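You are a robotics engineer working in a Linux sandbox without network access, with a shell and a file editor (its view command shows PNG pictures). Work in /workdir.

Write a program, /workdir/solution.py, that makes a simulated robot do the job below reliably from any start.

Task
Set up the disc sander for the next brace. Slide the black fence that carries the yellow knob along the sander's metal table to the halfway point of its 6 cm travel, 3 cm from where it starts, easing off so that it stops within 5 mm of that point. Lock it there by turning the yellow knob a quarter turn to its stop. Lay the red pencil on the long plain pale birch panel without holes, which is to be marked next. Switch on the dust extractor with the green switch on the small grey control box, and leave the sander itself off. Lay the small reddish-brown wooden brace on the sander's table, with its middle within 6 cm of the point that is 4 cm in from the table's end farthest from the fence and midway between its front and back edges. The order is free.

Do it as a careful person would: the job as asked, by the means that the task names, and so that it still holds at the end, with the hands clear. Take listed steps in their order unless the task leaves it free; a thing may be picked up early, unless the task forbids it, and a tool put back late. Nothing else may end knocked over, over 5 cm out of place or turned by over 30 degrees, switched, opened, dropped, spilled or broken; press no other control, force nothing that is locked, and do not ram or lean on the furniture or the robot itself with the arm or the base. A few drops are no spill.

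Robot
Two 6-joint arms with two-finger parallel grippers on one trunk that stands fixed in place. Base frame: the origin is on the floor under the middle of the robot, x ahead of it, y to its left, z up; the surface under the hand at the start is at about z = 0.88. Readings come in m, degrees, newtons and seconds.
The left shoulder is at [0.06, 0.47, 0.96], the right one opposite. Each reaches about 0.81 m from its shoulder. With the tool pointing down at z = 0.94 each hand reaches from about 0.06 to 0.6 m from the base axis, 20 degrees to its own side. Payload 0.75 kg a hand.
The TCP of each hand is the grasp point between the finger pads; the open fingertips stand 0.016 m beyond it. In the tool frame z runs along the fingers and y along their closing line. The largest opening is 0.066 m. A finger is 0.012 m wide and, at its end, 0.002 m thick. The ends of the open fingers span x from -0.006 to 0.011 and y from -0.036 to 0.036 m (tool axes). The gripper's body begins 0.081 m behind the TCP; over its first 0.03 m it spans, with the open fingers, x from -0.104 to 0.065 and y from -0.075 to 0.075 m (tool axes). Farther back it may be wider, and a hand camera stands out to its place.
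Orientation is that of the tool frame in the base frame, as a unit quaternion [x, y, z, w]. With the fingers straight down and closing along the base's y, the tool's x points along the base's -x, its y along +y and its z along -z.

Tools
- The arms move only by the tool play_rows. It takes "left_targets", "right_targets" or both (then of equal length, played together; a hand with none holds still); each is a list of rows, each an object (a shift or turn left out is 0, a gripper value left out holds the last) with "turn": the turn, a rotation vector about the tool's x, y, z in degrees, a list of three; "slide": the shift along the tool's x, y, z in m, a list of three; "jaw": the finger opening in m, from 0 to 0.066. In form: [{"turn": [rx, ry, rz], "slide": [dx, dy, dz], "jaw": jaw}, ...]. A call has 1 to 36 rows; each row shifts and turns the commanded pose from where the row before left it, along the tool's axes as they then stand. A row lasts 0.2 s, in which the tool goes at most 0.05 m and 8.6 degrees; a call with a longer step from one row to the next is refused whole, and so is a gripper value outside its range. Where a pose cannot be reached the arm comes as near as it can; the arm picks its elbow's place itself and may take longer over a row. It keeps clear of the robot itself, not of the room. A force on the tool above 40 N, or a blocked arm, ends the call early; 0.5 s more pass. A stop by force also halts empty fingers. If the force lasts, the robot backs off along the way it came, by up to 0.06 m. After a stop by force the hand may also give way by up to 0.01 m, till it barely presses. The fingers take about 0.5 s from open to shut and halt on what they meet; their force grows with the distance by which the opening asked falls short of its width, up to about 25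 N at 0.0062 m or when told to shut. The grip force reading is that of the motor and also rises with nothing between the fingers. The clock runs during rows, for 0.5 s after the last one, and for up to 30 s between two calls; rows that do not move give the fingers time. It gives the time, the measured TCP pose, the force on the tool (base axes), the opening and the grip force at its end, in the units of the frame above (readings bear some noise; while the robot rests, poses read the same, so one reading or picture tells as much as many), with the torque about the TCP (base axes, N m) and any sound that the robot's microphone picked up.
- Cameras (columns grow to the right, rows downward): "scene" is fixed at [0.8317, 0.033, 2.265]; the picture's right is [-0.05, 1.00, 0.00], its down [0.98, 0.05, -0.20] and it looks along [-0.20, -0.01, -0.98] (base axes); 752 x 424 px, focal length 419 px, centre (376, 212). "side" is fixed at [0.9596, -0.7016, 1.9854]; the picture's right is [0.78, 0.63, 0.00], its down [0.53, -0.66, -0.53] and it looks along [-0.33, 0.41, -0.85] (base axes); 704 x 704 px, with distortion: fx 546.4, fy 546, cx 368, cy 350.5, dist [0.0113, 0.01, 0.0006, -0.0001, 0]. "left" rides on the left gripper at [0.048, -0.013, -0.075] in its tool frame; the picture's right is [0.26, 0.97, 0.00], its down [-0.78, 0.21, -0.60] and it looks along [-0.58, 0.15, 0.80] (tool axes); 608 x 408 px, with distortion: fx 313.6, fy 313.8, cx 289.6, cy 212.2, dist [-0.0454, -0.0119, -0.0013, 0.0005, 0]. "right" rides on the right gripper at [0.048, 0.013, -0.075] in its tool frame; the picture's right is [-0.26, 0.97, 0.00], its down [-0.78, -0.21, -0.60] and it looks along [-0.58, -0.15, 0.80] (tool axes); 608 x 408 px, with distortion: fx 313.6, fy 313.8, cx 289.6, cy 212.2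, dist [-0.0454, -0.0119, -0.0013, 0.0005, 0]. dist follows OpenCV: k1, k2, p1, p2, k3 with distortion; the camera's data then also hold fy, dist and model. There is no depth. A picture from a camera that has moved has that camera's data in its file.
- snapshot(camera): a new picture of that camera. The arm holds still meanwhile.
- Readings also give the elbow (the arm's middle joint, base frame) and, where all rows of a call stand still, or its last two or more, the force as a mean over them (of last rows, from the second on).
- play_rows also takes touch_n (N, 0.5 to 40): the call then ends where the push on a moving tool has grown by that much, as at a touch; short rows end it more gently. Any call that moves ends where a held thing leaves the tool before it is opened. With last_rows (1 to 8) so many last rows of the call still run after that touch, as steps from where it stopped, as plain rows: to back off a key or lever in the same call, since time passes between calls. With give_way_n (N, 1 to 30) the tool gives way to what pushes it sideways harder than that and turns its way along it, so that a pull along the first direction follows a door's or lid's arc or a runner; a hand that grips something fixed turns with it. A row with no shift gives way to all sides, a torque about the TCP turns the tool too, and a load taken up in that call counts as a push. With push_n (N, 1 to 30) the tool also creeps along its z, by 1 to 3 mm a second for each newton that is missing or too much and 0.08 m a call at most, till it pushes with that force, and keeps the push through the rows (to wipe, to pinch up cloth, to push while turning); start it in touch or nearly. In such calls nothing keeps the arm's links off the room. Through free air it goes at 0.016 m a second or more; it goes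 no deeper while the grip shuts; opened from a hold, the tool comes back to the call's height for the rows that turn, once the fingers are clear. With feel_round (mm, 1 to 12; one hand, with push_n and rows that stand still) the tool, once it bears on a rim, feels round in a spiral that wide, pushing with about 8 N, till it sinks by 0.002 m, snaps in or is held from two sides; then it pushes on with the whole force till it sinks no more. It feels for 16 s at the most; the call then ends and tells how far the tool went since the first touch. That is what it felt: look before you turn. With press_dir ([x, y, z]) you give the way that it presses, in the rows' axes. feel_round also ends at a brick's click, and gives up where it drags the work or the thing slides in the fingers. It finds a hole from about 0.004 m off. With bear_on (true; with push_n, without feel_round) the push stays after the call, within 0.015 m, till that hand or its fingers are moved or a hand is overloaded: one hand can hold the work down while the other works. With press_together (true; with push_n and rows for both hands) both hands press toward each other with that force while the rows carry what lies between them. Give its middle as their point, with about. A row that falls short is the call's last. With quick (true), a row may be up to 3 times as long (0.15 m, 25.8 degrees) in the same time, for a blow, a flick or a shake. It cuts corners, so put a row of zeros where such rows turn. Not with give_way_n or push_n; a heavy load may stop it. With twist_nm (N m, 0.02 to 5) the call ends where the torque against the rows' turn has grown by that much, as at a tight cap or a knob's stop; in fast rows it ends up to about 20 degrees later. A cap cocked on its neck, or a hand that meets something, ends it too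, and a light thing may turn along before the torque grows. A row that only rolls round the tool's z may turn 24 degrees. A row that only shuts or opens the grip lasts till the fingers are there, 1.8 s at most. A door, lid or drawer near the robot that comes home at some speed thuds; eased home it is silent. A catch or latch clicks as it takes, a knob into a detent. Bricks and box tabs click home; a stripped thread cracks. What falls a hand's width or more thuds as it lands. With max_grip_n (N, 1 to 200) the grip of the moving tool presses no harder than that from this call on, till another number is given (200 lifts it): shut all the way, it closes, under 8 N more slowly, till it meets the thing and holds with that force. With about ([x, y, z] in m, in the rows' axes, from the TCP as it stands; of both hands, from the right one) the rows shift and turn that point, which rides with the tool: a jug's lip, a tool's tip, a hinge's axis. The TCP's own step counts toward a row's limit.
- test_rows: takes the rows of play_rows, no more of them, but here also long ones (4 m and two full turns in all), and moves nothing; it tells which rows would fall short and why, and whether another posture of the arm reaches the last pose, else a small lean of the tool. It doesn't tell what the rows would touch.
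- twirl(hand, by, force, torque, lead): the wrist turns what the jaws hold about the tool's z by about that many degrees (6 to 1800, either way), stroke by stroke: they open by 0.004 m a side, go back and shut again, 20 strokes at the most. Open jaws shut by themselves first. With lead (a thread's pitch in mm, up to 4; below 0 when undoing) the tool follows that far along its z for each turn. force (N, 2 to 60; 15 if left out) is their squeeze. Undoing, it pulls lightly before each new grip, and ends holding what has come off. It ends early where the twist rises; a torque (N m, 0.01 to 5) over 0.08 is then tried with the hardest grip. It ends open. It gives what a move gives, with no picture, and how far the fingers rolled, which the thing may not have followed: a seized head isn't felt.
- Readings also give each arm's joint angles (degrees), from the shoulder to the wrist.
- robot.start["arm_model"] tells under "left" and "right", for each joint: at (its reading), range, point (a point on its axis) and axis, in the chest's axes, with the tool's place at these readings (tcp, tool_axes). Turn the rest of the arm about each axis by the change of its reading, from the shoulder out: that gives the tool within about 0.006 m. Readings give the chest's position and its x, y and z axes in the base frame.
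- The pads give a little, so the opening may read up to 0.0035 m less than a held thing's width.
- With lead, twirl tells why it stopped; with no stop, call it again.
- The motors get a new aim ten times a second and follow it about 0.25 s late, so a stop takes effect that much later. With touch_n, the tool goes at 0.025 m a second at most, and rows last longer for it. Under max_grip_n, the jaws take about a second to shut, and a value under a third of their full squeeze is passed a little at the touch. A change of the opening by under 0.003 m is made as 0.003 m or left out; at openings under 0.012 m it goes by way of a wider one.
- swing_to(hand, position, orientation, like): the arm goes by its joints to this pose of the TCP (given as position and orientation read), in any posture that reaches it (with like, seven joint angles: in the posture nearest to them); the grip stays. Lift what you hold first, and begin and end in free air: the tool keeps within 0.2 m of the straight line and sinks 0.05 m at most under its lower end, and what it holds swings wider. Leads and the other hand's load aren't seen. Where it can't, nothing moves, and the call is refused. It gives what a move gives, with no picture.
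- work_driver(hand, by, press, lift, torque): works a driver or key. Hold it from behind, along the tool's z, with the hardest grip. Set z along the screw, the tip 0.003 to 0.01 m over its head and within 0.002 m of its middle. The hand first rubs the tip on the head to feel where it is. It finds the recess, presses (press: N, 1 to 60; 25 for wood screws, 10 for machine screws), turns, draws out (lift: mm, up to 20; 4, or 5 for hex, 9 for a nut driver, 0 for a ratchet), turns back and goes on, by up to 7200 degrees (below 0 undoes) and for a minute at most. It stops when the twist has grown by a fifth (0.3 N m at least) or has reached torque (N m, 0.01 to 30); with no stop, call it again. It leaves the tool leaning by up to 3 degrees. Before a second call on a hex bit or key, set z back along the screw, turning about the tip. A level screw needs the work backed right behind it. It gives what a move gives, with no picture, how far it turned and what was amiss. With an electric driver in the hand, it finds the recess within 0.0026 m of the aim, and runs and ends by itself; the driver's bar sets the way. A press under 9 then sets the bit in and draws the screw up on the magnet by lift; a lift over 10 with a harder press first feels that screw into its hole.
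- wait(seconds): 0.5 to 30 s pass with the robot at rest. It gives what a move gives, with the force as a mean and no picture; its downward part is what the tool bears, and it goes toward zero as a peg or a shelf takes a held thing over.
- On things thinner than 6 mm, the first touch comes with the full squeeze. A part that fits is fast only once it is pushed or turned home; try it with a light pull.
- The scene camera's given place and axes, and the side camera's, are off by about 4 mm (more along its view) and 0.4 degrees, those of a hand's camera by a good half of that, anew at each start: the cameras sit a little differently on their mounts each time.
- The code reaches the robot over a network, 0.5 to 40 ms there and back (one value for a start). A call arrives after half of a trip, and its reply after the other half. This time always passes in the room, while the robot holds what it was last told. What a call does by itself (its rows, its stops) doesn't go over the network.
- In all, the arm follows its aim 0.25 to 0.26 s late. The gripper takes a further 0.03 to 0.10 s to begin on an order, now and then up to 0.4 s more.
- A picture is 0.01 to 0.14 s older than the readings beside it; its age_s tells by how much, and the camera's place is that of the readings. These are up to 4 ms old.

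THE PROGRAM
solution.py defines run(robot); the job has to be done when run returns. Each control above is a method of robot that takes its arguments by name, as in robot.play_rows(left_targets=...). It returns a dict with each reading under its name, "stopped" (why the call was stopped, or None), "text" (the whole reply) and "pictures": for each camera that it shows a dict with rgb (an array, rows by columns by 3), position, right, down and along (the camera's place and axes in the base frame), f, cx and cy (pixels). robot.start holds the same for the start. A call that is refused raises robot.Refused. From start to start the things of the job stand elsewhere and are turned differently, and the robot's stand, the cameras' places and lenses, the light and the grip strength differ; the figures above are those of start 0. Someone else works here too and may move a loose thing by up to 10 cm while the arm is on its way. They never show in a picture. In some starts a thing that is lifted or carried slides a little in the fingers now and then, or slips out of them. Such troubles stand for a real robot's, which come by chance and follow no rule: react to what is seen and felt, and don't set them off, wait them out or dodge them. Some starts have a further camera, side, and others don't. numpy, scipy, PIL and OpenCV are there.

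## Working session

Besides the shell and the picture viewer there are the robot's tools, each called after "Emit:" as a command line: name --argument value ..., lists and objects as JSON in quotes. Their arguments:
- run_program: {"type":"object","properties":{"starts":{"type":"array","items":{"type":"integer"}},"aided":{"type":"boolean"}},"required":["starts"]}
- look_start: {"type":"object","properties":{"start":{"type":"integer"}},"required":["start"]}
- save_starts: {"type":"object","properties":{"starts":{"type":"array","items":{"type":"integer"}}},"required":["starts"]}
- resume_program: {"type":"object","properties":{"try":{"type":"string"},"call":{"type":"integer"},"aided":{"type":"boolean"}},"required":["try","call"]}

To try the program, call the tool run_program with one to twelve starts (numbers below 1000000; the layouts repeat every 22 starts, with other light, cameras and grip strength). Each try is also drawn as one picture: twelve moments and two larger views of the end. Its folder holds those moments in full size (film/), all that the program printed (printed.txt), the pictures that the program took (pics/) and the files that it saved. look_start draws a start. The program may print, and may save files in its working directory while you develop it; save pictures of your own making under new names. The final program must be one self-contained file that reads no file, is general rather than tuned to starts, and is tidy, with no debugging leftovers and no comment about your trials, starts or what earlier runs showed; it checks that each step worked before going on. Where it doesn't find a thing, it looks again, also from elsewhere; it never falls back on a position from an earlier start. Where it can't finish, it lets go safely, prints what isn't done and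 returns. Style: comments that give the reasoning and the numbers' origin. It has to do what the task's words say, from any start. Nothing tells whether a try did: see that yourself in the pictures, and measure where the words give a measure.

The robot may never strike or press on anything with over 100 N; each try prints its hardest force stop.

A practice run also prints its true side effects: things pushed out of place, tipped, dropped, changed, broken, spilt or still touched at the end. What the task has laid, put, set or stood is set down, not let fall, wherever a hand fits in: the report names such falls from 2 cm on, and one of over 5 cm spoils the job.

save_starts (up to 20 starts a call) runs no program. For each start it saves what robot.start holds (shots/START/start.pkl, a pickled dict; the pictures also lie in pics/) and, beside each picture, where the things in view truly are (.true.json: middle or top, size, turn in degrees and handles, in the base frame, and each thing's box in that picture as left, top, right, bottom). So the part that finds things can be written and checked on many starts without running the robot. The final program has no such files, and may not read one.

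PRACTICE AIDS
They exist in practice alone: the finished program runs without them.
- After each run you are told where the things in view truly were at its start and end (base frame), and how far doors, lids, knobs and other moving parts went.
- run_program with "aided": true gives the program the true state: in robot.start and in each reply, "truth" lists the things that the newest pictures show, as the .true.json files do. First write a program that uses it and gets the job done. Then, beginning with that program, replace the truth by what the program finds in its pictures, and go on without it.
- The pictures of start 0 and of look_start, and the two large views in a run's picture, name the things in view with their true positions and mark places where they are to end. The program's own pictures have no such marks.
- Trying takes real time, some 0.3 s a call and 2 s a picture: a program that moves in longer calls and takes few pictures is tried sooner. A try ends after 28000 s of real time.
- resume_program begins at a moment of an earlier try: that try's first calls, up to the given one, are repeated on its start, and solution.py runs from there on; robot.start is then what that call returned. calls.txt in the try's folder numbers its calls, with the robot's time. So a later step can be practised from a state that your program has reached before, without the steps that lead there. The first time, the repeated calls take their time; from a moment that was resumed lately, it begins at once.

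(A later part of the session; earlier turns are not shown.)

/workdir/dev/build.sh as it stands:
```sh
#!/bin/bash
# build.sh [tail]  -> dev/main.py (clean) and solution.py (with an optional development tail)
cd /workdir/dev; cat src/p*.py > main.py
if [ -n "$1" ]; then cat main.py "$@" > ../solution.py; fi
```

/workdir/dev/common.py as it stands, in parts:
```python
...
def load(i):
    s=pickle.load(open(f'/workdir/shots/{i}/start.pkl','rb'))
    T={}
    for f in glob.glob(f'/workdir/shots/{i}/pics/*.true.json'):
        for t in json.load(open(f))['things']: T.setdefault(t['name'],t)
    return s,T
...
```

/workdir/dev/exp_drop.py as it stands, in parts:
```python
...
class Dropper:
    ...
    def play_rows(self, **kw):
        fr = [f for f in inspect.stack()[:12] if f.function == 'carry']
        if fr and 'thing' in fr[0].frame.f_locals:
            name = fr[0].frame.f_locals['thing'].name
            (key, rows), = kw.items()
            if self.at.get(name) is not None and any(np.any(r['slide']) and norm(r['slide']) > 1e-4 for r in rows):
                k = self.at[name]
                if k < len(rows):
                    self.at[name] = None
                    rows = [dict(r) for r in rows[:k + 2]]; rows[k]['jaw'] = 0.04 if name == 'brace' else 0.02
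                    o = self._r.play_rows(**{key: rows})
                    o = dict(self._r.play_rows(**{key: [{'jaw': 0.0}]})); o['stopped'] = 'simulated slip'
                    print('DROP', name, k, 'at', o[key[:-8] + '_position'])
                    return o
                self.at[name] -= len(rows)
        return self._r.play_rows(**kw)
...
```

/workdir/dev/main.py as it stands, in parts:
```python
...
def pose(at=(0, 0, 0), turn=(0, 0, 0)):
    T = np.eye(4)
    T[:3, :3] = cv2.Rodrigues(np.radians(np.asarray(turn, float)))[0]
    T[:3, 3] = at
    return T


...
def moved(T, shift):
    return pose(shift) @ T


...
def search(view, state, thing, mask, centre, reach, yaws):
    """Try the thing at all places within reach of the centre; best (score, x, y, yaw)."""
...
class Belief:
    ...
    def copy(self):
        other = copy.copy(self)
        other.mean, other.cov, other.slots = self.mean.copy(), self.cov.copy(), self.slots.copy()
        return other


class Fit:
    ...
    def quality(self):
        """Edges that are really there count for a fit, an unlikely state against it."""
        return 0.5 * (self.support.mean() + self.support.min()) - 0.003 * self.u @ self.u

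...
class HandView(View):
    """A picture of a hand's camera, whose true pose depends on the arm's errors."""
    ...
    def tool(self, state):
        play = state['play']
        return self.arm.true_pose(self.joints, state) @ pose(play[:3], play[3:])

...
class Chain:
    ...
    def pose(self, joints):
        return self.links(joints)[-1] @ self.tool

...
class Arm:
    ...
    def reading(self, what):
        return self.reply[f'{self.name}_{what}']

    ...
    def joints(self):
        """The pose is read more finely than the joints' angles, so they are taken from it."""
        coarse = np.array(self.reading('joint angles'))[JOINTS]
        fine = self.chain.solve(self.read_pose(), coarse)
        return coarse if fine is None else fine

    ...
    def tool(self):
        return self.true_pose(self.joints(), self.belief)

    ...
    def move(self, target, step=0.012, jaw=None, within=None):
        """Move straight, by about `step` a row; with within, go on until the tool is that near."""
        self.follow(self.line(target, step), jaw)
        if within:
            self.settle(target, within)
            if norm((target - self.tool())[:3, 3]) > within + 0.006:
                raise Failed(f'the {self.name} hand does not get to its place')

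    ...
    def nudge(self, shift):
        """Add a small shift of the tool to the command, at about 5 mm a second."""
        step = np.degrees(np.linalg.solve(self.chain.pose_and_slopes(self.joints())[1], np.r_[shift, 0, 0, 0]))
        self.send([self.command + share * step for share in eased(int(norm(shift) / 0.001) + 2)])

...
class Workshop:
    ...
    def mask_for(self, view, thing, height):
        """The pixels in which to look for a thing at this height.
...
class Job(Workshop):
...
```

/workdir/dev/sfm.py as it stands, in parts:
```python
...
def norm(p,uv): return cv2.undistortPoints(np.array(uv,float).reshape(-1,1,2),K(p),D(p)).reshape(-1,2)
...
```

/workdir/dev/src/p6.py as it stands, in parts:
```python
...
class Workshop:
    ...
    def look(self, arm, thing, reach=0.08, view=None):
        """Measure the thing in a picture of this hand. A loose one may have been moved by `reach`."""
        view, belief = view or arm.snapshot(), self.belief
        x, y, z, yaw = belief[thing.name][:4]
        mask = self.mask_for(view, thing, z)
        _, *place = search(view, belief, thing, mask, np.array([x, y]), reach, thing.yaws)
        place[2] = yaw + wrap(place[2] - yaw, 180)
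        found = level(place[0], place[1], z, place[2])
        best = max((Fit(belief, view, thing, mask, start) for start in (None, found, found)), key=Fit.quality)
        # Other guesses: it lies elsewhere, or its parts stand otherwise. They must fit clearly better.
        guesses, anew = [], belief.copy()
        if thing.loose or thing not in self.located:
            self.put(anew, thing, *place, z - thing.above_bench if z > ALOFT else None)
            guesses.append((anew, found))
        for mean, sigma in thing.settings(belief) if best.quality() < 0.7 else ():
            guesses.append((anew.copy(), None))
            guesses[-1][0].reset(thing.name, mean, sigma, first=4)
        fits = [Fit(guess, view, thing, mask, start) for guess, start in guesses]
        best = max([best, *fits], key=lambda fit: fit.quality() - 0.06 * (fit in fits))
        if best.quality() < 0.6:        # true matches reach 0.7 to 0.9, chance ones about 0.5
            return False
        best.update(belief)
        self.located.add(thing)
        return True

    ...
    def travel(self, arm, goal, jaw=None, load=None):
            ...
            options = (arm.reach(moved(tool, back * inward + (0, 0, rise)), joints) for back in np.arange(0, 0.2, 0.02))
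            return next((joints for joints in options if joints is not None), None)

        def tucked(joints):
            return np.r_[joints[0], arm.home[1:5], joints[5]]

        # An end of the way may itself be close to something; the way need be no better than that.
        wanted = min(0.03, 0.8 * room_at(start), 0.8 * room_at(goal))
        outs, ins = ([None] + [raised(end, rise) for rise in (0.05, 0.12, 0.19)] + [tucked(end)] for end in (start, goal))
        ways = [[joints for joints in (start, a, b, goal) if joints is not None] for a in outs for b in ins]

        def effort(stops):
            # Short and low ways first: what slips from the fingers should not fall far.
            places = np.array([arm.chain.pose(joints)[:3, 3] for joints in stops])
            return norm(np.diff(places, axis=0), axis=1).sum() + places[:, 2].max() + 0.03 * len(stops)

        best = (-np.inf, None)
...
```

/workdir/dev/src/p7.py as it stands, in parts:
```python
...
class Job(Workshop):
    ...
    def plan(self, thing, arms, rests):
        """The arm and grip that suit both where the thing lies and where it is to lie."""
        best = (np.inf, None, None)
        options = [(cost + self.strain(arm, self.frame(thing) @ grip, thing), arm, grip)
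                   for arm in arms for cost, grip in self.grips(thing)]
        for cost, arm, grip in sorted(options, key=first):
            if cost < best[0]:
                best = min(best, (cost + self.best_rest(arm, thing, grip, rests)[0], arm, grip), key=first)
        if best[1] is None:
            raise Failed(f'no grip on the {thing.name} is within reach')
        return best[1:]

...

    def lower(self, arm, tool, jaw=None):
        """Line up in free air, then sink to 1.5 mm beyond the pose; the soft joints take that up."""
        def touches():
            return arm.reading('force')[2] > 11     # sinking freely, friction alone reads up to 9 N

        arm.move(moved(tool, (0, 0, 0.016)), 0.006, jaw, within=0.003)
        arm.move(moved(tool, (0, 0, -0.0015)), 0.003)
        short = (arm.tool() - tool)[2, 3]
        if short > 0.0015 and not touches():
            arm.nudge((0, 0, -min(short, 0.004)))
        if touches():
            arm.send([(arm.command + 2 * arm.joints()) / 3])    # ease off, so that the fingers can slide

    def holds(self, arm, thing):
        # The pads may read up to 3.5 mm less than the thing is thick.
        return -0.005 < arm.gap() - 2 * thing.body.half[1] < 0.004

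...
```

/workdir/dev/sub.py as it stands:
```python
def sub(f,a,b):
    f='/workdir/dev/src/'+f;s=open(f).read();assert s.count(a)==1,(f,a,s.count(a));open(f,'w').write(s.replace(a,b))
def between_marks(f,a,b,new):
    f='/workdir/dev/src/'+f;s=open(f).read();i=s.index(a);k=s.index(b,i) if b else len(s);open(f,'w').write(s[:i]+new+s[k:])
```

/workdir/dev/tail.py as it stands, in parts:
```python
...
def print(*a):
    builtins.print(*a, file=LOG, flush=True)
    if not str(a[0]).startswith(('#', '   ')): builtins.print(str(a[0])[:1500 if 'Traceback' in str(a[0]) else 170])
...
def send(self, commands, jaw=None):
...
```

```bash
cd /workdir/dev; cat replay.py; cat > t_scores.py <<'EOF'
import sys,pickle,glob,numpy as np
import main as M
class R:
    def __init__(s,st): s.start=st
for d in sys.argv[1:]:
    L=pickle.load(open(f'{d}/log.pkl','rb')); job=M.Job(R(L['start']))
    out=[]
    txt={int(l.split()[0][1:]):l for l in open(f'{d}/log.txt') if l[0]=='#' and l[1].isdigit()}
    for e in L['log']:
        th=[t for t in job.things if t.name==e['thing']][0]
        b=job.belief; b.mean,b.cov,b.slots=e['mean'].copy(),e['cov'].copy(),e['slots']
        job.located={t for t in job.things if t.name in e['located']}
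        arm=[a for a in job.arms if a.name==e['arm']][0]
        v=M.HandView(e['pic'],arm,e['gap']); x,y,z,yaw=b[th.name][:4]
        s=M.search(v,b,th,job.mask_for(v,th,z),np.array([x,y]),e['reach'],th.yaws)
        out.append(f"{th.name[:3]}{'^' if z>.98 and th.loose else ''}{'' if ' ok ' in txt[e['n']] else '(NO)'} {s[0]:.2f}")
    print(d[-11:],' '.join(out))
EOF
python3 t_scores.py ../runs/021_start{0,1,3,5,8} ../runs/020_start{4,11,15}
```

```text
"""Offline replay of logged looks: from replay import *; job, arm, thing, view, e = setup('009', 14)"""
import glob, pickle, sys, importlib
sys.path.insert(0, '/workdir/dev')
import main as M
from main import *
np.set_printoptions(suppress=True, linewidth=200, precision=2)
class Fake:
    class Refused(Exception): pass
    def __init__(self, start): self.start = start
_cache = {}
def load_run(run):
    if run not in _cache:
        d = sorted(glob.glob(f"/workdir/runs/{run}*"))[0]
        L = pickle.load(open(d + '/log.pkl', 'rb')); job = Job(Fake(L['start']))
        job.overview(job.things, L['start']['pictures']['scene'])
        _cache[run] = (L, job)
    return _cache[run]
def setup(run, n):
    L, job = load_run(run); e = next(x for x in L['log'] if x['n'] == n)
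    b = job.belief
    for name, i in e['slots'].items():      # slots may have grown since the log was made
        k = b.slots[name][:len(i)]; b.mean[k] = e['mean'][i]
    old = np.concatenate(list(e['slots'].values())); new = np.concatenate([b.slots[n_][:len(i)] for n_, i in e['slots'].items()])
    b.cov[new] = 0; b.cov[:, new] = 0; b.cov[np.ix_(new, new)] = e['cov'][np.ix_(old, old)]
    job.located = {t for t in job.things if t.name in e['located']}
    arm = next(a for a in job.arms if a.name == e['arm']); thing = next(t for t in job.things if t.name == e['thing'])
    return job, arm, thing, HandView(e['pic'], arm, e['gap']), e
FITS = []
_i = Fit.__init__
def _init(self, *a, **k):
    _i(self, *a, **k); FITS.append(self)
Fit.__init__ = _init
def draw(f, label=''):
    im = f.view.rgb.astype(np.uint8).copy(); im[f.mask < .5] = im[f.mask < .5] * .6
    if hasattr(f, 'hits') and len(f.hits) == len(f.pixels):
        for p, h in zip(f.pixels, f.hits): cv2.circle(im, tuple(map(int, np.round(p))), 1, (0, 255, 255) if h > .5 else (255, 0, 255), -1)
    cv2.putText(im, f"{label} {f.quality():.2f}", (5, 400), 0, .6, (0, 255, 0), 2)
    return im
def sheet(ims, cols=2, path='/workdir/pics/a.png', scale=1):
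    ims = list(ims) + [np.zeros_like(ims[0])] * (-len(ims) % cols)
    im = np.vstack([np.hstack(ims[i:i + cols]) for i in range(0, len(ims), cols)])
    cv2.imwrite(path, cv2.resize(im, None, fx=scale, fy=scale, interpolation=cv2.INTER_AREA)[..., ::-1])
def relook(run, n):
    job, arm, thing, view, e = setup(run, n); FITS.clear()
    ok = job.look(arm, thing, e['reach'], view); v = job.belief[thing.name]
    print(run, n, thing.name, ok, np.array([f.quality() for f in FITS]), (v[:3] * 1e3).round(1), v[3:].round(3))
    return draw(max(FITS, key=Fit.quality), f'{run} #{n}')
if __name__ == '__main__':
    sheet([relook(*((a.split(':')[0], int(a.split(':')[1])))) for a in sys.argv[1:]])
/021_start0 pan 0.73 pen 1.05 pen 1.01 pan 0.52 pen 1.05 pen 0.98 pen 1.11 san 0.84 bra 0.54 bra 0.15 san 0.87 bra 0.53 bra 0.17 bra^ 0.42
/021_start1 pan 0.92 pen 1.00 pen 0.95 pan 0.92 pen 1.01 pen 0.93 pen 1.10 san 0.88 bra 0.60 bra 0.30 bra(NO) 0.25 bra(NO) 0.31 bra(NO) 0.62 bra(NO) 0.23 bra(NO) 0.42 bra(NO) 0.34 bra(NO) 0.49 bra(NO) 0.52 bra(NO) 0.40 bra(NO) 0.35 bra 0.51 san 0.98 bra(NO) 0.16 bra(NO) 0.47 bra(NO) 0.05 bra(NO) 0.30 bra(NO) 0.34 bra 0.55
/021_start3 pan 0.47 pen 1.09 pen 0.97 pan 0.76 pen 1.10 pen 0.32 pen 1.14 pen 1.13 pen 0.99 pen 1.14 san 0.82 bra 0.75 bra 0.40 san 0.87 bra 0.63 bra 0.35 bra^ 0.51
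/021_start5 pan 0.55 pen 1.09 pen 0.68 pen 1.10 pen 1.09 pan 0.56 pen 1.11 pen 1.04 pen 1.15 san 0.97 bra 0.66 bra 0.32 san 1.00 bra 0.72 bra 0.44 san 0.97 bra 0.70 bra 0.49 bra^ 0.47
/021_start8 pan 0.62 pen 1.07 pen 1.02 pan 0.56 pen 1.09 pen 1.03 san 0.78 bra 0.63 bra 0.39 san 0.81 bra 0.65 bra 0.26 bra^ 0.48 pan 0.56 pen 1.09 pen 1.03 pen 1.11
/020_start4 san 0.88 san 0.83 san 0.25 san 0.36 san 0.73 con 1.17 con(NO) 1.13 con 1.22 con 0.95 con 1.17 con 1.13 pan 0.43 pen 0.95 pen 0.80 pen 1.13 san 0.85 bra 0.57 bra 0.37 bra^ 0.49
020_start11 san 0.93 san 0.95 san 0.68 san 0.54 san 0.74 con 1.18 con 1.14 con 0.96 con 1.13 con 1.10 pan 0.53 pen 1.07 pen 1.02 pen 1.10 san 0.89 bra 0.66 bra 0.40 bra^ 0.47
020_start15 san 1.06 san 0.96 san 0.66 san 0.50 san 0.85 con 1.18 con 1.17 con 1.01 con 1.13 con 1.16 pan 0.93 pen 1.10 pen 0.62 pen 1.14 pen 0.99 pen 1.13 san 0.90 bra 0.64 bra 0.38 bra^ 0.42
```

```bash
cd /workdir/dev; cat > /tmp/e.py <<'EOF'
import sys; sys.path.insert(0,'/workdir/dev')
from sub import *
sub('p6.py',"""        if best.quality() < 0.6:        # true matches reach 0.7 to 0.9, chance ones about 0.5
""","""        # True matches reach 0.7 to 0.9, chance ones about 0.5, and more where a wide area was searched.
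        if best.quality() < (0.6 if thing in self.located else 0.7):
""")
sub('p6.py',"for rise in (0.05, 0.12, 0.19)]","for rise in (0.05, 0.12, 0.19, 0.23)]")
sub('p6.py',"""            # Short and low ways first: what slips from the fingers should not fall far.
            places = np.array([arm.chain.pose(joints)[:3, 3] for joints in stops])
            return norm(np.diff(places, axis=0), axis=1).sum() + places[:, 2].max() + 0.03 * len(stops)
""","""            # Short and low ways first: what slips from the fingers should not fall far, nor off the bench's front.
            places = np.array([arm.chain.pose(joints)[:3, 3] for joints in stops])
            length = norm(np.diff(places, axis=0), axis=1).sum() + 0.03 * len(stops)
            return length + places[:, 2].max() - (load is not None) * 4 * places[:, 0].min()
""")
between_marks('p7.py',"    def lower(self","    def holds(",'''    def lower(self, arm, tool, jaw=None):
        """Line up in free air, then sink by small steps until the hand touches down or is just past the pose."""
        arm.move(moved(tool, (0, 0, 0.016)), 0.006, jaw, within=0.003)
        arm.move(moved(tool, (0, 0, 0.005)), 0.003)     # heights are known to about 5 mm
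        for _ in range(6):
            if arm.reading('force')[2] > 11:            # sinking freely, friction alone reads up to 9 N
                arm.send([(arm.command + 2 * arm.joints()) / 3])    # ease off, so that the fingers can slide
                return
            if (arm.tool() - tool)[2, 3] < 0:
                return
            arm.nudge((0, 0, -0.002))

''')
sub('p7.py',"""        if best[1] is None:
            raise""","""        if best[1] is None:
            self.located.discard(thing)     # it may have been mistaken for something else
            raise""")
EOF
python3 /tmp/e.py; sed -i "s/self.at = .*/self.at = {'pencil': self.rng.integers(12, 26), 'brace': self.rng.integers(22, 36)}/" exp_drop.py; sed -i "s/print('DROP', name, k, 'at', o\[key\[:-8\] + '_position'\])/print(f\"DROP {name} at {o[key[:-8] + '_position']}\")/" exp_drop.py; grep DROP exp_drop.py; ./build.sh tail.py exp_drop.py
```

```text
                    print(f"DROP {name} at {o[key[:-8] + '_position']}")
```

Emit:
run_program --starts '[1,9,11,12,13,14,16,20]' --aided true

```text
start 1: the program ran to its end; ended at 179 s after 110 calls; force stops 0; side effects: fence lock was not taken as far as it goes; picture: runs/022_start1/film.png
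truly, at the start (base frame, m): sander fence middle [0.496, 0.048, 1.072], slid to 0.0 (shut 0.0, open 0.06); fence lock middle [0.483, 0.049, 1.098], turned to 0.0 degrees (shut 0.0, open 90.0); pencil middle [0.365, -0.255, 0.884], turned -24.0 degrees; birch back panel middle [0.816, -0.345, 0.884], turned -1.0 degrees; extractor switch middle [0.607, 0.27, 0.957], turned to -22.0 degrees (shut -22.0, open 22.0); hardwood brace middle [0.432, -0.367, 0.895], turned -88.0 degrees; sander table top [0.493, -0.065, 1.062], turned -90.0 degrees; tape measure middle [0.3, -0.5, 0.913], turned -90.0 degrees
truly, at the end (base frame, m): sander fence middle [0.496, 0.048, 1.072], slid to 0.0 (shut 0.0, open 0.06); fence lock middle [0.483, 0.049, 1.098], turned to 0.0 degrees (shut 0.0, open 90.0); pencil middle [0.577, -0.336, 0.893], turned -77.0 degrees; birch back panel middle [0.82, -0.344, 0.884], turned -2.0 degrees; extractor switch middle [0.607, 0.27, 0.957], turned to -22.0 degrees (shut -22.0, open 22.0); hardwood brace middle [0.486, -0.077, 1.077], turned -119.0 degrees; sander table top [0.493, -0.065, 1.062], turned -90.0 degrees; tape measure middle [0.3, -0.5, 0.913], turned -90.0 degrees
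truly, parts that move: sander fence slides from 0 (shut) to 60 (open) mm: 0 at the start, 0 to 0 on the way, 0 at the end; fence lock turns from 0 (shut) to 90 (open) degrees: 0 at the start, 0 to 0 on the way, 0 at the end; extractor switch turns from -22 (shut) to 22 (open) degrees: -22 at the start, -22 to -22 on the way, -22 at the end; sander switch turns from -22 (shut) to 22 (open) degrees: -22 at the start, -22 to -22 on the way, -22 at the end; sanding disc turns from 0 (shut) to 360 (open) degrees: -0 at the start, -0 to -0 on the way, -0 at the end
DROP pencil at [0.5679, -0.3402, 0.9291]
Carrying the pencil: the right arm was stopped: simulated slip
Trying to lay the pencil on the birch panel: the pencil slipped out of the fingers
DROP brace at [0.4823, -0.0966, 1.1163]
Carrying the brace: the right arm was stopped: simulated slip
Trying to lay the brace on the sander's table: the brace slipped out of the fingers

start 9: the program ran to its end; ended at 425 s after 197 calls; force stops 0; side effects: blank is still touched; blank was dropped, not set down; fence lock was not taken as far as it goes; hardwood brace was let fall 33 cm into its place; picture: runs/022_start9/film.png
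truly, at the start (base frame, m): sander fence middle [0.496, -0.102, 1.072], slid to 0.0 (shut 0.0, open 0.06); fence lock middle [0.483, -0.101, 1.098], turned to 0.0 degrees (shut 0.0, open 90.0); pencil middle [0.253, -0.508, 0.884], turned 102.0 degrees; birch back panel middle [0.816, -0.495, 0.884], turned -1.0 degrees; extractor switch middle [0.607, 0.12, 0.957], turned to -22.0 degrees (shut -22.0, open 22.0); hardwood brace middle [0.438, -0.496, 0.895], turned -168.0 degrees; sander table top [0.493, -0.215, 1.062], turned -90.0 degrees; tape measure middle [0.3, -0.65, 0.913], turned -90.0 degrees; sanding disc middle [0.551, -0.18, 1.07], turned to -0.0 degrees (shut 0.0, open 360.0); sander switch middle [0.61, -0.18, 1.159], turned to -22.0 degrees (shut -22.0, open 22.0)
truly, at the end (base frame, m): sander fence middle [0.496, -0.102, 1.072], slid to 0.0 (shut 0.0, open 0.06); fence lock middle [0.483, -0.101, 1.098], turned to 0.0 degrees (shut 0.0, open 90.0); pencil middle [0.587, -0.497, 0.893], turned 103.0 degrees; birch back panel middle [0.824, -0.494, 0.884], turned -1.0 degrees; extractor switch middle [0.607, 0.12, 0.957], turned to -22.0 degrees (shut -22.0, open 22.0); hardwood brace middle [0.191, -0.24, 0.876], turned -11.0 degrees; sander table top [0.493, -0.215, 1.062], turned -90.0 degrees; tape measure middle [0.3, -0.65, 0.913], turned -90.0 degrees; sanding disc middle [0.551, -0.18, 1.07], turned to -0.0 degrees (shut 0.0, open 360.0); sander switch middle [0.61, -0.18, 1.159], turned to -22.0 degrees (shut -22.0, open 22.0)
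truly, parts that move: sander fence slides from 0 (shut) to 60 (open) mm: 0 at the start, 0 to 0 on the way, 0 at the end; fence lock turns from 0 (shut) to 90 (open) degrees: 0 at the start, 0 to 0 on the way, 0 at the end; extractor switch turns from -22 (shut) to 22 (open) degrees: -22 at the start, -22 to -22 on the way, -22 at the end; sanding disc turns from 0 (shut) to 360 (open) degrees: -0 at the start, -0 to -0 on the way, -0 at the end; sander switch turns from -22 (shut) to 22 (open) degrees: -22 at the start, -22 to -22 on the way, -22 at the end; blast gate slides from 0 (shut) to 70 (open) mm: 0 at the start, 0 to 0 on the way, 0 at the end
DROP pencil at [0.5466, -0.4815, 0.9367]
Carrying the pencil: the right arm was stopped: simulated slip
Trying to lay the pencil on the birch panel: the pencil slipped out of the fingers
Trying to lay the pencil on the birch panel: the fingers missed the pencil
DROP brace at [0.4823, -0.2424, 1.2367]
Carrying the brace: the right arm was stopped: simulated slip
Trying to lay the brace on the sander's table: the brace slipped out of the fingers
Trying to lay the brace on the sander's table: the brace does not show where it should be
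Trying to lay the pencil on the birch panel: the fingers missed the pencil
Trying to lay the pencil on the birch panel: the fingers missed the pencil
Trying to lay the brace on the sander's table: the brace does not show where it should be
Trying to lay the brace on the sander's table: the brace does not show where it should be
Trying to lay the brace on the sander's table: the brace does not show where it should be
Trying to lay the brace on the sander's table: the brace does not show where it should be
Not done: lay the brace on the sander's table

start 11: the program ran to its end; ended at 194 s after 112 calls; force stops 0; side effects: fence lock was not taken as far as it goes; picture: runs/022_start11/film.png
truly, at the start (base frame, m): sander fence middle [0.496, -0.002, 1.072], slid to 0.0 (shut 0.0, open 0.06); fence lock middle [0.483, -0.001, 1.098], turned to 0.0 degrees (shut 0.0, open 90.0); pencil middle [0.289, -0.354, 0.884], turned -109.0 degrees; birch back panel middle [0.816, -0.395, 0.884], turned -1.0 degrees; extractor switch middle [0.607, 0.22, 0.957], turned to -22.0 degrees (shut -22.0, open 22.0); hardwood brace middle [0.433, -0.403, 0.895], turned -127.0 degrees; sander table top [0.493, -0.115, 1.062], turned -90.0 degrees; tape measure middle [0.3, -0.55, 0.913], turned -90.0 degrees
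truly, at the end (base frame, m): sander fence middle [0.496, -0.002, 1.072], slid to 0.0 (shut 0.0, open 0.06); fence lock middle [0.483, -0.001, 1.098], turned to 0.0 degrees (shut 0.0, open 90.0); pencil middle [0.578, -0.381, 0.893], turned -107.0 degrees; birch back panel middle [0.816, -0.395, 0.884], turned -2.0 degrees; extractor switch middle [0.607, 0.22, 0.957], turned to -22.0 degrees (shut -22.0, open 22.0); hardwood brace middle [0.486, -0.13, 1.077], turned 61.0 degrees; sander table top [0.493, -0.115, 1.062], turned -90.0 degrees; tape measure middle [0.3, -0.55, 0.913], turned -90.0 degrees
truly, parts that move: sander fence slides from 0 (shut) to 60 (open) mm: 0 at the start, 0 to 0 on the way, 0 at the end; fence lock turns from 0 (shut) to 90 (open) degrees: 0 at the start, 0 to 0 on the way, 0 at the end; extractor switch turns from -22 (shut) to 22 (open) degrees: -22 at the start, -22 to -22 on the way, -22 at the end; sander switch turns from -22 (shut) to 22 (open) degrees: -22 at the start, -22 to -22 on the way, -22 at the end; sanding disc turns from 0 (shut) to 360 (open) degrees: -0 at the start, -0 to -0 on the way, -0 at the end
DROP pencil at [0.4739, -0.3525, 0.9479]
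Carrying the pencil: the right arm was stopped: simulated slip
Trying to lay the pencil on the birch panel: the pencil slipped out of the fingers
DROP brace at [0.4824, -0.1542, 1.1142]
Carrying the brace: the right arm was stopped: simulated slip
Trying to lay the brace on the sander's table: the brace slipped out of the fingers

start 12: the program ran to its end; ended at 183 s after 107 calls; force stops 0; side effects: fence lock was not taken as far as it goes; picture: runs/022_start12/film.png
truly, at the start (base frame, m): sander fence middle [0.496, 0.048, 1.072], slid to 0.0 (shut 0.0, open 0.06); fence lock middle [0.483, 0.049, 1.098], turned to 0.0 degrees (shut 0.0, open 90.0); pencil middle [0.306, -0.289, 0.884], turned 19.0 degrees; birch back panel middle [0.816, -0.345, 0.884], turned -1.0 degrees; extractor switch middle [0.607, 0.27, 0.957], turned to -22.0 degrees (shut -22.0, open 22.0); hardwood brace middle [0.456, -0.364, 0.895], turned -120.0 degrees; sander table top [0.493, -0.065, 1.062], turned -90.0 degrees; tape measure middle [0.3, -0.5, 0.913], turned -90.0 degrees
truly, at the end (base frame, m): sander fence middle [0.496, 0.048, 1.072], slid to 0.0 (shut 0.0, open 0.06); fence lock middle [0.483, 0.049, 1.098], turned to 0.0 degrees (shut 0.0, open 90.0); pencil middle [0.577, -0.333, 0.893], turned -77.0 degrees; birch back panel middle [0.815, -0.345, 0.884], turned -1.0 degrees; extractor switch middle [0.607, 0.27, 0.957], turned to -22.0 degrees (shut -22.0, open 22.0); hardwood brace middle [0.489, -0.075, 1.077], turned 63.0 degrees; sander table top [0.493, -0.065, 1.062], turned -90.0 degrees; tape measure middle [0.3, -0.5, 0.913], turned -90.0 degrees
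truly, parts that move: sander fence slides from 0 (shut) to 60 (open) mm: 0 at the start, 0 to 0 on the way, 0 at the end; fence lock turns from 0 (shut) to 90 (open) degrees: 0 at the start, 0 to 0 on the way, 0 at the end; extractor switch turns from -22 (shut) to 22 (open) degrees: -22 at the start, -22 to -22 on the way, -22 at the end; sander switch turns from -22 (shut) to 22 (open) degrees: -22 at the start, -22 to -22 on the way, -22 at the end; blast gate slides from 0 (shut) to 70 (open) mm: 0 at the start, 0 to 0 on the way, 0 at the end; sanding disc turns from 0 (shut) to 360 (open) degrees: -0 at the start, -0 to -0 on the way, -0 at the end
DROP pencil at [0.4036, -0.2883, 0.9653]
Carrying the pencil: the right arm was stopped: simulated slip
Trying to lay the pencil on the birch panel: the pencil slipped out of the fingers
DROP brace at [0.4851, -0.1075, 1.1152]
Carrying the brace: the right arm was stopped: simulated slip
Trying to lay the brace on the sander's table: the brace slipped out of the fingers

start 13: the program ran to its end; ended at 188 s after 109 calls; force stops 0; side effects: fence lock was not taken as far as it goes; picture: runs/022_start13/film.png
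truly, at the start (base frame, m): sander fence middle [0.496, 0.048, 1.072], slid to 0.0 (shut 0.0, open 0.06); fence lock middle [0.483, 0.049, 1.098], turned to 0.0 degrees (shut 0.0, open 90.0); pencil middle [0.252, -0.135, 0.884], turned -82.0 degrees; birch back panel middle [0.816, -0.345, 0.884], turned -1.0 degrees; extractor switch middle [0.607, 0.27, 0.957], turned to -22.0 degrees (shut -22.0, open 22.0); hardwood brace middle [0.474, -0.335, 0.895], turned -81.0 degrees; sander table top [0.493, -0.065, 1.062], turned -90.0 degrees; tape measure middle [0.3, -0.5, 0.913], turned -90.0 degrees
truly, at the end (base frame, m): sander fence middle [0.496, 0.048, 1.072], slid to 0.0 (shut 0.0, open 0.06); fence lock middle [0.483, 0.049, 1.098], turned to 0.0 degrees (shut 0.0, open 90.0); pencil middle [0.578, -0.34, 0.893], turned -107.0 degrees; birch back panel middle [0.815, -0.344, 0.884], turned -2.0 degrees; extractor switch middle [0.607, 0.27, 0.957], turned to -22.0 degrees (shut -22.0, open 22.0); hardwood brace middle [0.49, -0.082, 1.077], turned 61.0 degrees; sander table top [0.493, -0.065, 1.062], turned -90.0 degrees; tape measure middle [0.3, -0.5, 0.913], turned -90.0 degrees
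truly, parts that move: sander fence slides from 0 (shut) to 60 (open) mm: 0 at the start, 0 to 0 on the way, 0 at the end; fence lock turns from 0 (shut) to 90 (open) degrees: 0 at the start, 0 to 0 on the way, 0 at the end; extractor switch turns from -22 (shut) to 22 (open) degrees: -22 at the start, -22 to -22 on the way, -22 at the end; sanding disc turns from 0 (shut) to 360 (open) degrees: -0 at the start, -0 to -0 on the way, -0 at the end; sander switch turns from -22 (shut) to 22 (open) degrees: -22 at the start, -22 to -22 on the way, -22 at the end
DROP pencil at [0.3546, -0.1507, 0.9923]
Carrying the pencil: the right arm was stopped: simulated slip
Trying to lay the pencil on the birch panel: the pencil slipped out of the fingers
DROP brace at [0.4856, -0.1123, 1.1163]
Carrying the brace: the right arm was stopped: simulated slip
Trying to lay the brace on the sander's table: the brace slipped out of the fingers

start 14: the program ran to its end; ended at 225 s after 119 calls; force stops 1, the hardest at 40 N; side effects: fence lock was not taken as far as it goes; picture: runs/022_start14/film.png
truly, at the start (base frame, m): sander fence middle [0.496, 0.048, 1.072], slid to 0.0 (shut 0.0, open 0.06); fence lock middle [0.483, 0.049, 1.098], turned to 0.0 degrees (shut 0.0, open 90.0); pencil middle [0.33, -0.272, 0.884], turned -25.0 degrees; birch back panel middle [0.816, -0.345, 0.884], turned -1.0 degrees; extractor switch middle [0.607, 0.27, 0.957], turned to -22.0 degrees (shut -22.0, open 22.0); hardwood brace middle [0.461, -0.266, 0.895], turned 106.0 degrees; sander table top [0.493, -0.065, 1.062], turned -90.0 degrees; tape measure middle [0.3, -0.5, 0.913], turned -90.0 degrees
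truly, at the end (base frame, m): sander fence middle [0.495, 0.05, 1.072], slid to 0.0 (shut 0.0, open 0.06); fence lock middle [0.482, 0.051, 1.098], turned to 0.0 degrees (shut 0.0, open 90.0); pencil middle [0.574, -0.334, 0.893], turned 103.0 degrees; birch back panel middle [0.813, -0.345, 0.884], turned -1.0 degrees; extractor switch middle [0.607, 0.27, 0.957], turned to -22.0 degrees (shut -22.0, open 22.0); hardwood brace middle [0.485, -0.091, 1.077], turned -120.0 degrees; sander table top [0.492, -0.063, 1.062], turned -90.0 degrees; tape measure middle [0.3, -0.5, 0.913], turned -90.0 degrees
truly, parts that move: sander fence slides from 0 (shut) to 60 (open) mm: 0 at the start, 0 to 0 on the way, 0 at the end; fence lock turns from 0 (shut) to 90 (open) degrees: 0 at the start, 0 to 0 on the way, 0 at the end; extractor switch turns from -22 (shut) to 22 (open) degrees: -22 at the start, -22 to -22 on the way, -22 at the end; sander switch turns from -22 (shut) to 22 (open) degrees: -22 at the start, -22 to -22 on the way, -22 at the end; sanding disc turns from 0 (shut) to 360 (open) degrees: -0 at the start, -0.1 to -0 on the way, -0.1 at the end
DROP pencil at [0.5312, -0.3206, 0.9446]
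Carrying the pencil: the right arm was stopped: simulated slip
Trying to lay the pencil on the birch panel: the pencil slipped out of the fingers
Trying to lay the pencil on the birch panel: the fingers missed the pencil
DROP brace at [0.4521, -0.2172, 0.9666]
Carrying the brace: the right arm was stopped: simulated slip

start 16: the program ran to its end; ended at 225 s after 128 calls; force stops 0; side effects: fence lock was not taken as far as it goes; picture: runs/022_start16/film.png
truly, at the start (base frame, m): sander fence middle [0.496, -0.002, 1.072], slid to 0.0 (shut 0.0, open 0.06); fence lock middle [0.483, -0.001, 1.098], turned to 0.0 degrees (shut 0.0, open 90.0); pencil middle [0.347, -0.367, 0.884], turned -77.0 degrees; birch back panel middle [0.816, -0.395, 0.884], turned -1.0 degrees; extractor switch middle [0.607, 0.22, 0.957], turned to -22.0 degrees (shut -22.0, open 22.0); hardwood brace middle [0.447, -0.341, 0.895], turned -55.0 degrees; sander table top [0.493, -0.115, 1.062], turned -90.0 degrees; tape measure middle [0.3, -0.55, 0.913], turned -90.0 degrees
truly, at the end (base frame, m): sander fence middle [0.496, -0.002, 1.072], slid to 0.0 (shut 0.0, open 0.06); fence lock middle [0.483, -0.001, 1.098], turned to 0.0 degrees (shut 0.0, open 90.0); pencil middle [0.58, -0.384, 0.893], turned -77.0 degrees; birch back panel middle [0.821, -0.394, 0.884], turned -2.0 degrees; extractor switch middle [0.607, 0.22, 0.957], turned to -22.0 degrees (shut -22.0, open 22.0); hardwood brace middle [0.491, -0.122, 1.077], turned 60.0 degrees; sander table top [0.493, -0.115, 1.062], turned -90.0 degrees; tape measure middle [0.3, -0.55, 0.913], turned -90.0 degrees
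truly, parts that move: sander fence slides from 0 (shut) to 60 (open) mm: 0 at the start, 0 to 0 on the way, 0 at the end; fence lock turns from 0 (shut) to 90 (open) degrees: 0 at the start, 0 to 0 on the way, 0 at the end; extractor switch turns from -22 (shut) to 22 (open) degrees: -22 at the start, -22 to -22 on the way, -22 at the end; sander switch turns from -22 (shut) to 22 (open) degrees: -22 at the start, -22 to -22 on the way, -22 at the end; sanding disc turns from 0 (shut) to 360 (open) degrees: -0 at the start, -0 to -0 on the way, -0 at the end
DROP pencil at [0.5501, -0.3821, 0.939]
Carrying the pencil: the right arm was stopped: simulated slip
Trying to lay the pencil on the birch panel: the pencil slipped out of the fingers
Trying to lay the pencil on the birch panel: the fingers missed the pencil
DROP brace at [0.4864, -0.1464, 1.157]
Carrying the brace: the right arm was stopped: simulated slip
Trying to lay the brace on the sander's table: the brace slipped out of the fingers

start 20: the program ran to its end; ended at 203 s after 121 calls; force stops 0; side effects: fence lock was not taken as far as it goes; picture: runs/022_start20/film.png
truly, at the start (base frame, m): sander fence middle [0.496, 0.098, 1.072], slid to 0.0 (shut 0.0, open 0.06); fence lock middle [0.483, 0.099, 1.098], turned to 0.0 degrees (shut 0.0, open 90.0); pencil middle [0.378, -0.321, 0.884], turned -82.0 degrees; birch back panel middle [0.816, -0.295, 0.884], turned -1.0 degrees; extractor switch middle [0.607, 0.32, 0.957], turned to -22.0 degrees (shut -22.0, open 22.0); hardwood brace middle [0.441, -0.282, 0.895], turned -91.0 degrees; sander table top [0.493, -0.015, 1.062], turned -90.0 degrees; tape measure middle [0.3, -0.45, 0.913], turned -90.0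 degrees
truly, at the end (base frame, m): sander fence middle [0.496, 0.098, 1.072], slid to 0.0 (shut 0.0, open 0.06); fence lock middle [0.483, 0.099, 1.098], turned to 0.0 degrees (shut 0.0, open 90.0); pencil middle [0.58, -0.287, 0.893], turned -107.0 degrees; birch back panel middle [0.816, -0.295, 0.884], turned -1.0 degrees; extractor switch middle [0.607, 0.32, 0.957], turned to -22.0 degrees (shut -22.0, open 22.0); hardwood brace middle [0.471, -0.041, 1.077], turned -135.0 degrees; sander table top [0.493, -0.015, 1.062], turned -90.0 degrees; tape measure middle [0.3, -0.45, 0.913], turned -90.0 degrees
truly, parts that move: sander fence slides from 0 (shut) to 60 (open) mm: 0 at the start, 0 to 0 on the way, 0 at the end; fence lock turns from 0 (shut) to 90 (open) degrees: 0 at the start, 0 to 0 on the way, 0 at the end; extractor switch turns from -22 (shut) to 22 (open) degrees: -22 at the start, -22 to -22 on the way, -22 at the end; sander switch turns from -22 (shut) to 22 (open) degrees: -22 at the start, -22 to -22 on the way, -22 at the end; sanding disc turns from 0 (shut) to 360 (open) degrees: -0 at the start, -0 to -0 on the way, -0 at the end
DROP pencil at [0.535, -0.2914, 0.9458]
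Carrying the pencil: the right arm was stopped: simulated slip
Trying to lay the pencil on the birch panel: the pencil slipped out of the fingers
DROP brace at [0.4905, -0.0718, 1.1092]
Carrying the brace: the right arm was stopped: simulated slip
Trying to lay the brace on the sander's table: the brace slipped out of the fingers
Trying to lay the brace on the sander's table: the right arm cannot go straight there
```

```bash
cd /workdir/runs; echo 9; grep -n -A48 '^DROP pencil' 022_start9/log.txt | cut -c1-175 | grep -v settle | tail -42;  echo; echo 14;  grep -B3 -A14 '^DROP brace' 022_start14/log.txt | cut -c1-200
```

```text
9
21-Trying to lay the pencil on the birch panel: the pencil slipped out of the fingers
22-   49.7 r swing<travel n19 at [ 303.3 -466.5 1159.4] lag [-0.1  0.7 -0.1 -0.3 -0.4 -0.5] F [11. -1.  7.] gap 0.066 
23-   58.5 r swing<travel n21 at [ 568.9 -574.4 1027.8] lag [0.1 0.2 0.9 0.2 0.2 0.2] F [-26.   6.  -9.] gap 0.066 
24-#6 r pan ok q [0.9 0.9 0.9] sup [0.9] u 0.3 [ 578.5 -483.5  889.2] [-1.2] d [-0.4 -0.7 -0.6] 
25-   61.5 r swing<travel n7 at [ 510.5 -535.1  998.2] lag [-0.1  2.6 -0.6 -0.2  0.5 -0.2] F [21. -3.  5.] gap 0.066 
26-#7 r pen ok q [0.85 0.85 0.85 0.85] sup [0.85] u 0.4 [ 504.3 -476.9  883.9] [-85.1] d [-1.6  2.4  0.8]  true [0.503, -0.487, 0.884] 94.0
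27-   64.2 r swing<travel n4 at [ 498.3 -502.6  925.1] lag [-0.2  1.9 -0.  -0.1 -0.  -0.2] F [18. -2.  2.] gap 0.066 
28-#8 r pen ok q [0.71 0.71 0.71 0.72] sup [0.72] u 1.6 [ 504.3 -477.3  884.2] [-85.1] d [ 0.4 -0.2 -1.2]  true [0.503, -0.487, 0.884] 94.0
29-   66.9 r move<lower n4 at [ 505.6 -505.4  909.1] lag [-0.3  0.1  0.4  0.1  0.2 -0.3] F [-11.   0.   3.] gap 0.0278 
32-   70.3 r move<lower n5 at [ 506.7 -502.8  906.9] lag [-0.  -0.7 -0.6  0.2  0.9 -0.4] F [ 5.  1. 21.] gap 0.0268 
33-   71.1 r lower<pick n1 at [ 506.5 -502.7  907.1] lag [ 0.  -0.3 -0.1  0.1  0.3 -0.1] F [ 9. -0. 16.] gap 0.027 
34-   72.0 r grip<pick n1 at [ 507.2 -502.7  905.6] lag [ 0.  -0.2  0.1 -0.  -0.2 -0.1] F [ 5. -1. 10.] gap 0.0 
35-Trying to lay the pencil on the birch panel: the fingers missed the pencil
36-   74.5 r grip<let_go n1 at [ 506.2 -503.   905.7] lag [ 0.  -0.3  0.1 -0.1  0.  -0.1] F [ 6. -1.  3.] gap 0.0236 
37-   76.0 r move<let_go n5 at [ 503.  -503.5  935.5] lag [-0.2  2.3  0.7  0.2 -0.3 -0.3] F [-1. -1. -8.] gap 0.024 
38-   81.4 r swing<travel n18 at [ 304.2 -464.9 1156.9] lag [ 0.2  1.3 -0.2 -0.  -0.1  0.1] F [12. -1.  9.] gap 0.0658 
39-   91.3 r swing<travel n10 at [ 419.7 -292.5 1172.5] lag [-0.3  0.3  0.6 -0.3  0.3 -0. ] F [-13.  -4.  -8.] gap 0.0658 
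40-#9 r san ok q [0.8  0.2  0.17] sup [0.79 0.86 0.83] u 1.9 [ 480.6 -100.8 1100.2] [ 1.9 -0.  -0.7] d [ 8.4 -6.  -8.4]  true 0.0 true 0.0
41-   101.5 r swing<travel n11 at [ 346.1 -501.   976.6] lag [ 0.2  1.2 -0.3 -0.3  0.5 -0.1] F [11. -3.  2.] gap 0.0658 
42-#10 r bra ok q [0.77 0.77 0.77 0.77] sup [0.78] u 1.2 [ 437.7 -488.1  894.7] [15.2] d [ 1.8 -5.4  1.8]  true [0.435, -0.494, 0.895] -166.0
43-   104.4 r swing<travel n5 at [ 421.2 -488.9  937.5] lag [-0.4 -0.2  1.  -0.3  0.5  0.2] F [-12.   2.   1.] gap 0.0658 
44-#11 r bra ok q [0.73 0.73 0.73 0.72] sup [0.73] u 1.1 [ 437.8 -488.1  894.8] [15.3] d [-0.4  0.3 -1.4]  true [0.435, -0.494, 0.895] -166.0
45-   107.0 r move<lower n4 at [ 431.6 -489.5  920.4] lag [-0.3 -0.1  0.5 -0.4  0.5  0.4] F [-8.  0.  3.] gap 0.0518 
47-   109.2 r move<lower n4 at [ 433.7 -489.   911. ] lag [-0.2 -0.  -0.3 -0.5  0.6  0.5] F [ 1. -2.  6.] gap 0.0518 
48-   110.6 r nudge<lower n4 at [ 433.7 -488.8  908.2] lag [-0.1  0.1 -0.3 -0.6  0.6  0.5] F [ 2. -1.  7.] gap 0.0518 
49-   111.9 r nudge<lower n4 at [ 433.3 -488.9  905.8] lag [-0.2  0.1 -0.2 -0.2  0.5  0.3] F [ 2. -3.  7.] gap 0.0518 
50-   112.8 r grip<pick n1 at [ 433.4 -489.1  905.7] lag [ 0.   0.1 -0.2 -0.9  0.2  1. ] F [0. 1. 6.] gap 0.0292 
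51-   114.7 r move<carry n6 at [ 421.5 -488.1  931.9] lag [-0.   1.8  0.6  0.1  0.2 -0.6] F [  0.   1. -11.] gap 0.0292  held [ 6. -6.  9.]
52-   117.9 r swing<travel n11 at [ 421.3 -490.1 1110.5] lag [-0.3  1.7  1.1  0.4 -0.3 -0.5] F [ 1.  1. -9.] gap 0.029  held [ 8. -5. 10.]
53-DROP brace at [0.4823, -0.2424, 1.2367]
54-   123.0 r swing<travel n19 at [ 482.5 -234.7 1239.3] lag [-0.7  0.3  0.4 -0.   0.3  0.3] F [-15.  -6. -15.] gap 0.0 simulated slip
55-Carrying the brace: the right arm was stopped: simulated slip
56-   123.7 r grip<carry n1 at [ 482.6 -234.6 1239.3] lag [ 0.   0.  -0.1 -0.   0.   0. ] F [-14.  -5. -13.] gap 0.0 
57-Trying to lay the brace on the sander's table: the brace slipped out of the fingers
58-   128.2 r swing<travel n12 at [ 306.2 -463.5 1156.3] lag [ 0.1  0.8  0.2  0.6 -1.  -0.4] F [11.  1.  9.] gap 0.066 
59-   140.6 r swing<travel n16 at [ 383.  -136.8 1143.3] lag [-0.1  0.2  0.7  0.5 -0.  -0.2] F [-12. -20. -13.] gap 0.066 
60-#12 r san ok q [0.76 0.76 0.76] sup [0.79 0.83 0.77] u 2.5 [ 481.2  -99.3 1100.6] [ 1.4 -0.1 -0.8] d [ 2.2  6.4 -4. ]  true 0.0 true 0.0
61-   159.7 r swing<travel n38 at [ 279.7 -300.6 1023.1] lag [ 0.1  1.7 -0.  -0.4 -0.  -0. ] F [14.  5.  3.] gap 0.066 
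62-   160.8 r swing<travel n3 at [ 280.6 -302.2  979.2] lag [-0.1  0.3 -0.6 -0.1  0.4 -0. ] F [3. 0. 6.] gap 0.066 
63-#13 r bra NO q [0.2  0.16 0.15 0.14] sup [0.21] u 1.0 [ 213.8 -229.1  895. ] [-29.9] d [0. 0. 0.]  true [0.198, -0.238, 0.878] -11.0
64-   163.6 r swing<travel n4 at [ 267.7 -259.4  964.9] lag [-0.3  2.  -0.3  0.   0.1 -0.6] F [14.  7.  1.] gap 0.066 
65-#14 r bra NO q [0.2  0.23 0.23 0.25] sup [0.26] u 1.1 [ 213.8 -229.1  895. ] [-29.9] d [0. 0. 0.]  true [0.198, -0.238, 0.878] -11.0

14
   121.3 r nudge<lower n4 at [ 415.8 -279.2  906.4] lag [ 0.1  0.2 -0.   0.4  0.2 -0.6] F [0. 1. 6.] gap 0.052 
   122.3 r grip<pick n1 at [ 415.8 -279.6  906.6] lag [ 0.1  0.1  0.   0.3  0.3 -0.2] F [-2. -2.  6.] gap 0.0292 
   124.1 r move<carry n6 at [ 405.8 -284.7  929.7] lag [-0.1  2.3  0.9 -0.1 -0.6  0.2] F [ 2. -1. -9.] gap 0.0292  held [-1. -7. 14.]
DROP brace at [0.4521, -0.2172, 0.9666]
   129.9 r swing<travel n37 at [ 457.  -211.6  966. ] lag [ -0.6  -7.9  41.3 -20.   -6.   85.8] F [4. 3. 0.] gap 0.0292 simulated slip held [ 5. -7. 13.]
Carrying the brace: the right arm was stopped: simulated slip
   130.7 r grip<carry n1 at [ 457.  -211.6  966. ] lag [0. 0. 0. 0. 0. 0.] F [4. 3. 0.] gap 0.0292 
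   134.3 r swing<travel n11 at [ 405.7 -244.1 1156.8] lag [ 0.2  0.9  0.4 -0.2 -0.3  0.2] F [ 2.  0. -9.] gap 0.0292  held [ 6. -6. 12.]
   139.1 r swing<travel n21 at [ 485.5  -92.2 1132.2] lag [ 0.3 -1.4  0.9 -0.6 -0.2  0.3] F [-7. -6. -3.] gap 0.0292  held [ 8.  4. 10.]
#h11 brace q [0.78 0.8  0.8 ] fit [-3.69 -0.23  0.61  0.78] true [ 3.92  3.67 -1.89]
   141.1 r move<lower n6 at [ 489.6  -89.3 1112.4] lag [ 0.4  1.3 -0.3 -0.6  0.3  0.2] F [23. 20. 13.] gap 0.0292  held [ 8.  4. 10.]
   142.1 r settle<move n2 at [ 490.5  -89.2 1109.9] lag [ 0.5  1.1 -0.4 -0.7  0.5  0.1] F [22. 19. 14.] gap 0.0292  held [8. 4. 9.]
   143.1 r settle<move n2 at [ 492.5  -89.4 1104. ] lag [ 0.5  1.  -0.1 -0.6  0.2 -0.1] F [ 3.  3. -4.] gap 0.0292  held [ 8.  4. 10.]
   144.7 r move<lower n5 at [ 490.6  -90.3 1099.2] lag [ 0.2  1.1  0.5 -0.3 -0.2  0.2] F [24. 20. 12.] gap 0.0292  held [ 8.  4. 10.]
   145.5 r lower<carry n1 at [ 490.4  -90.  1097.7] lag [ 0.2  0.3  0.5 -0.5 -0.3  0.2] F [ 7.  5. -0.] gap 0.0292  held [8. 3. 9.]
   146.9 r grip<carry n1 at [ 489.9  -90.3 1098. ] lag [ 0.2  0.5  0.1 -0.4  0.2  0.1] F [-8. -6. -6.] gap 0.0461 
   148.6 r move<carry n6 at [ 482.2  -98.5 1140.2] lag [ 0.2 -0.9  0.  -0.2  0.1 -0.1] F [-20. -17. -15.] gap 0.0461 
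   150.4 r swing<travel n6 at [ 444.1 -170.4 1160.8] lag [ 0.4  0.9 -0.4 -0.6  0.4  0.5] F [17. 13. 13.] gap 0.066 
```

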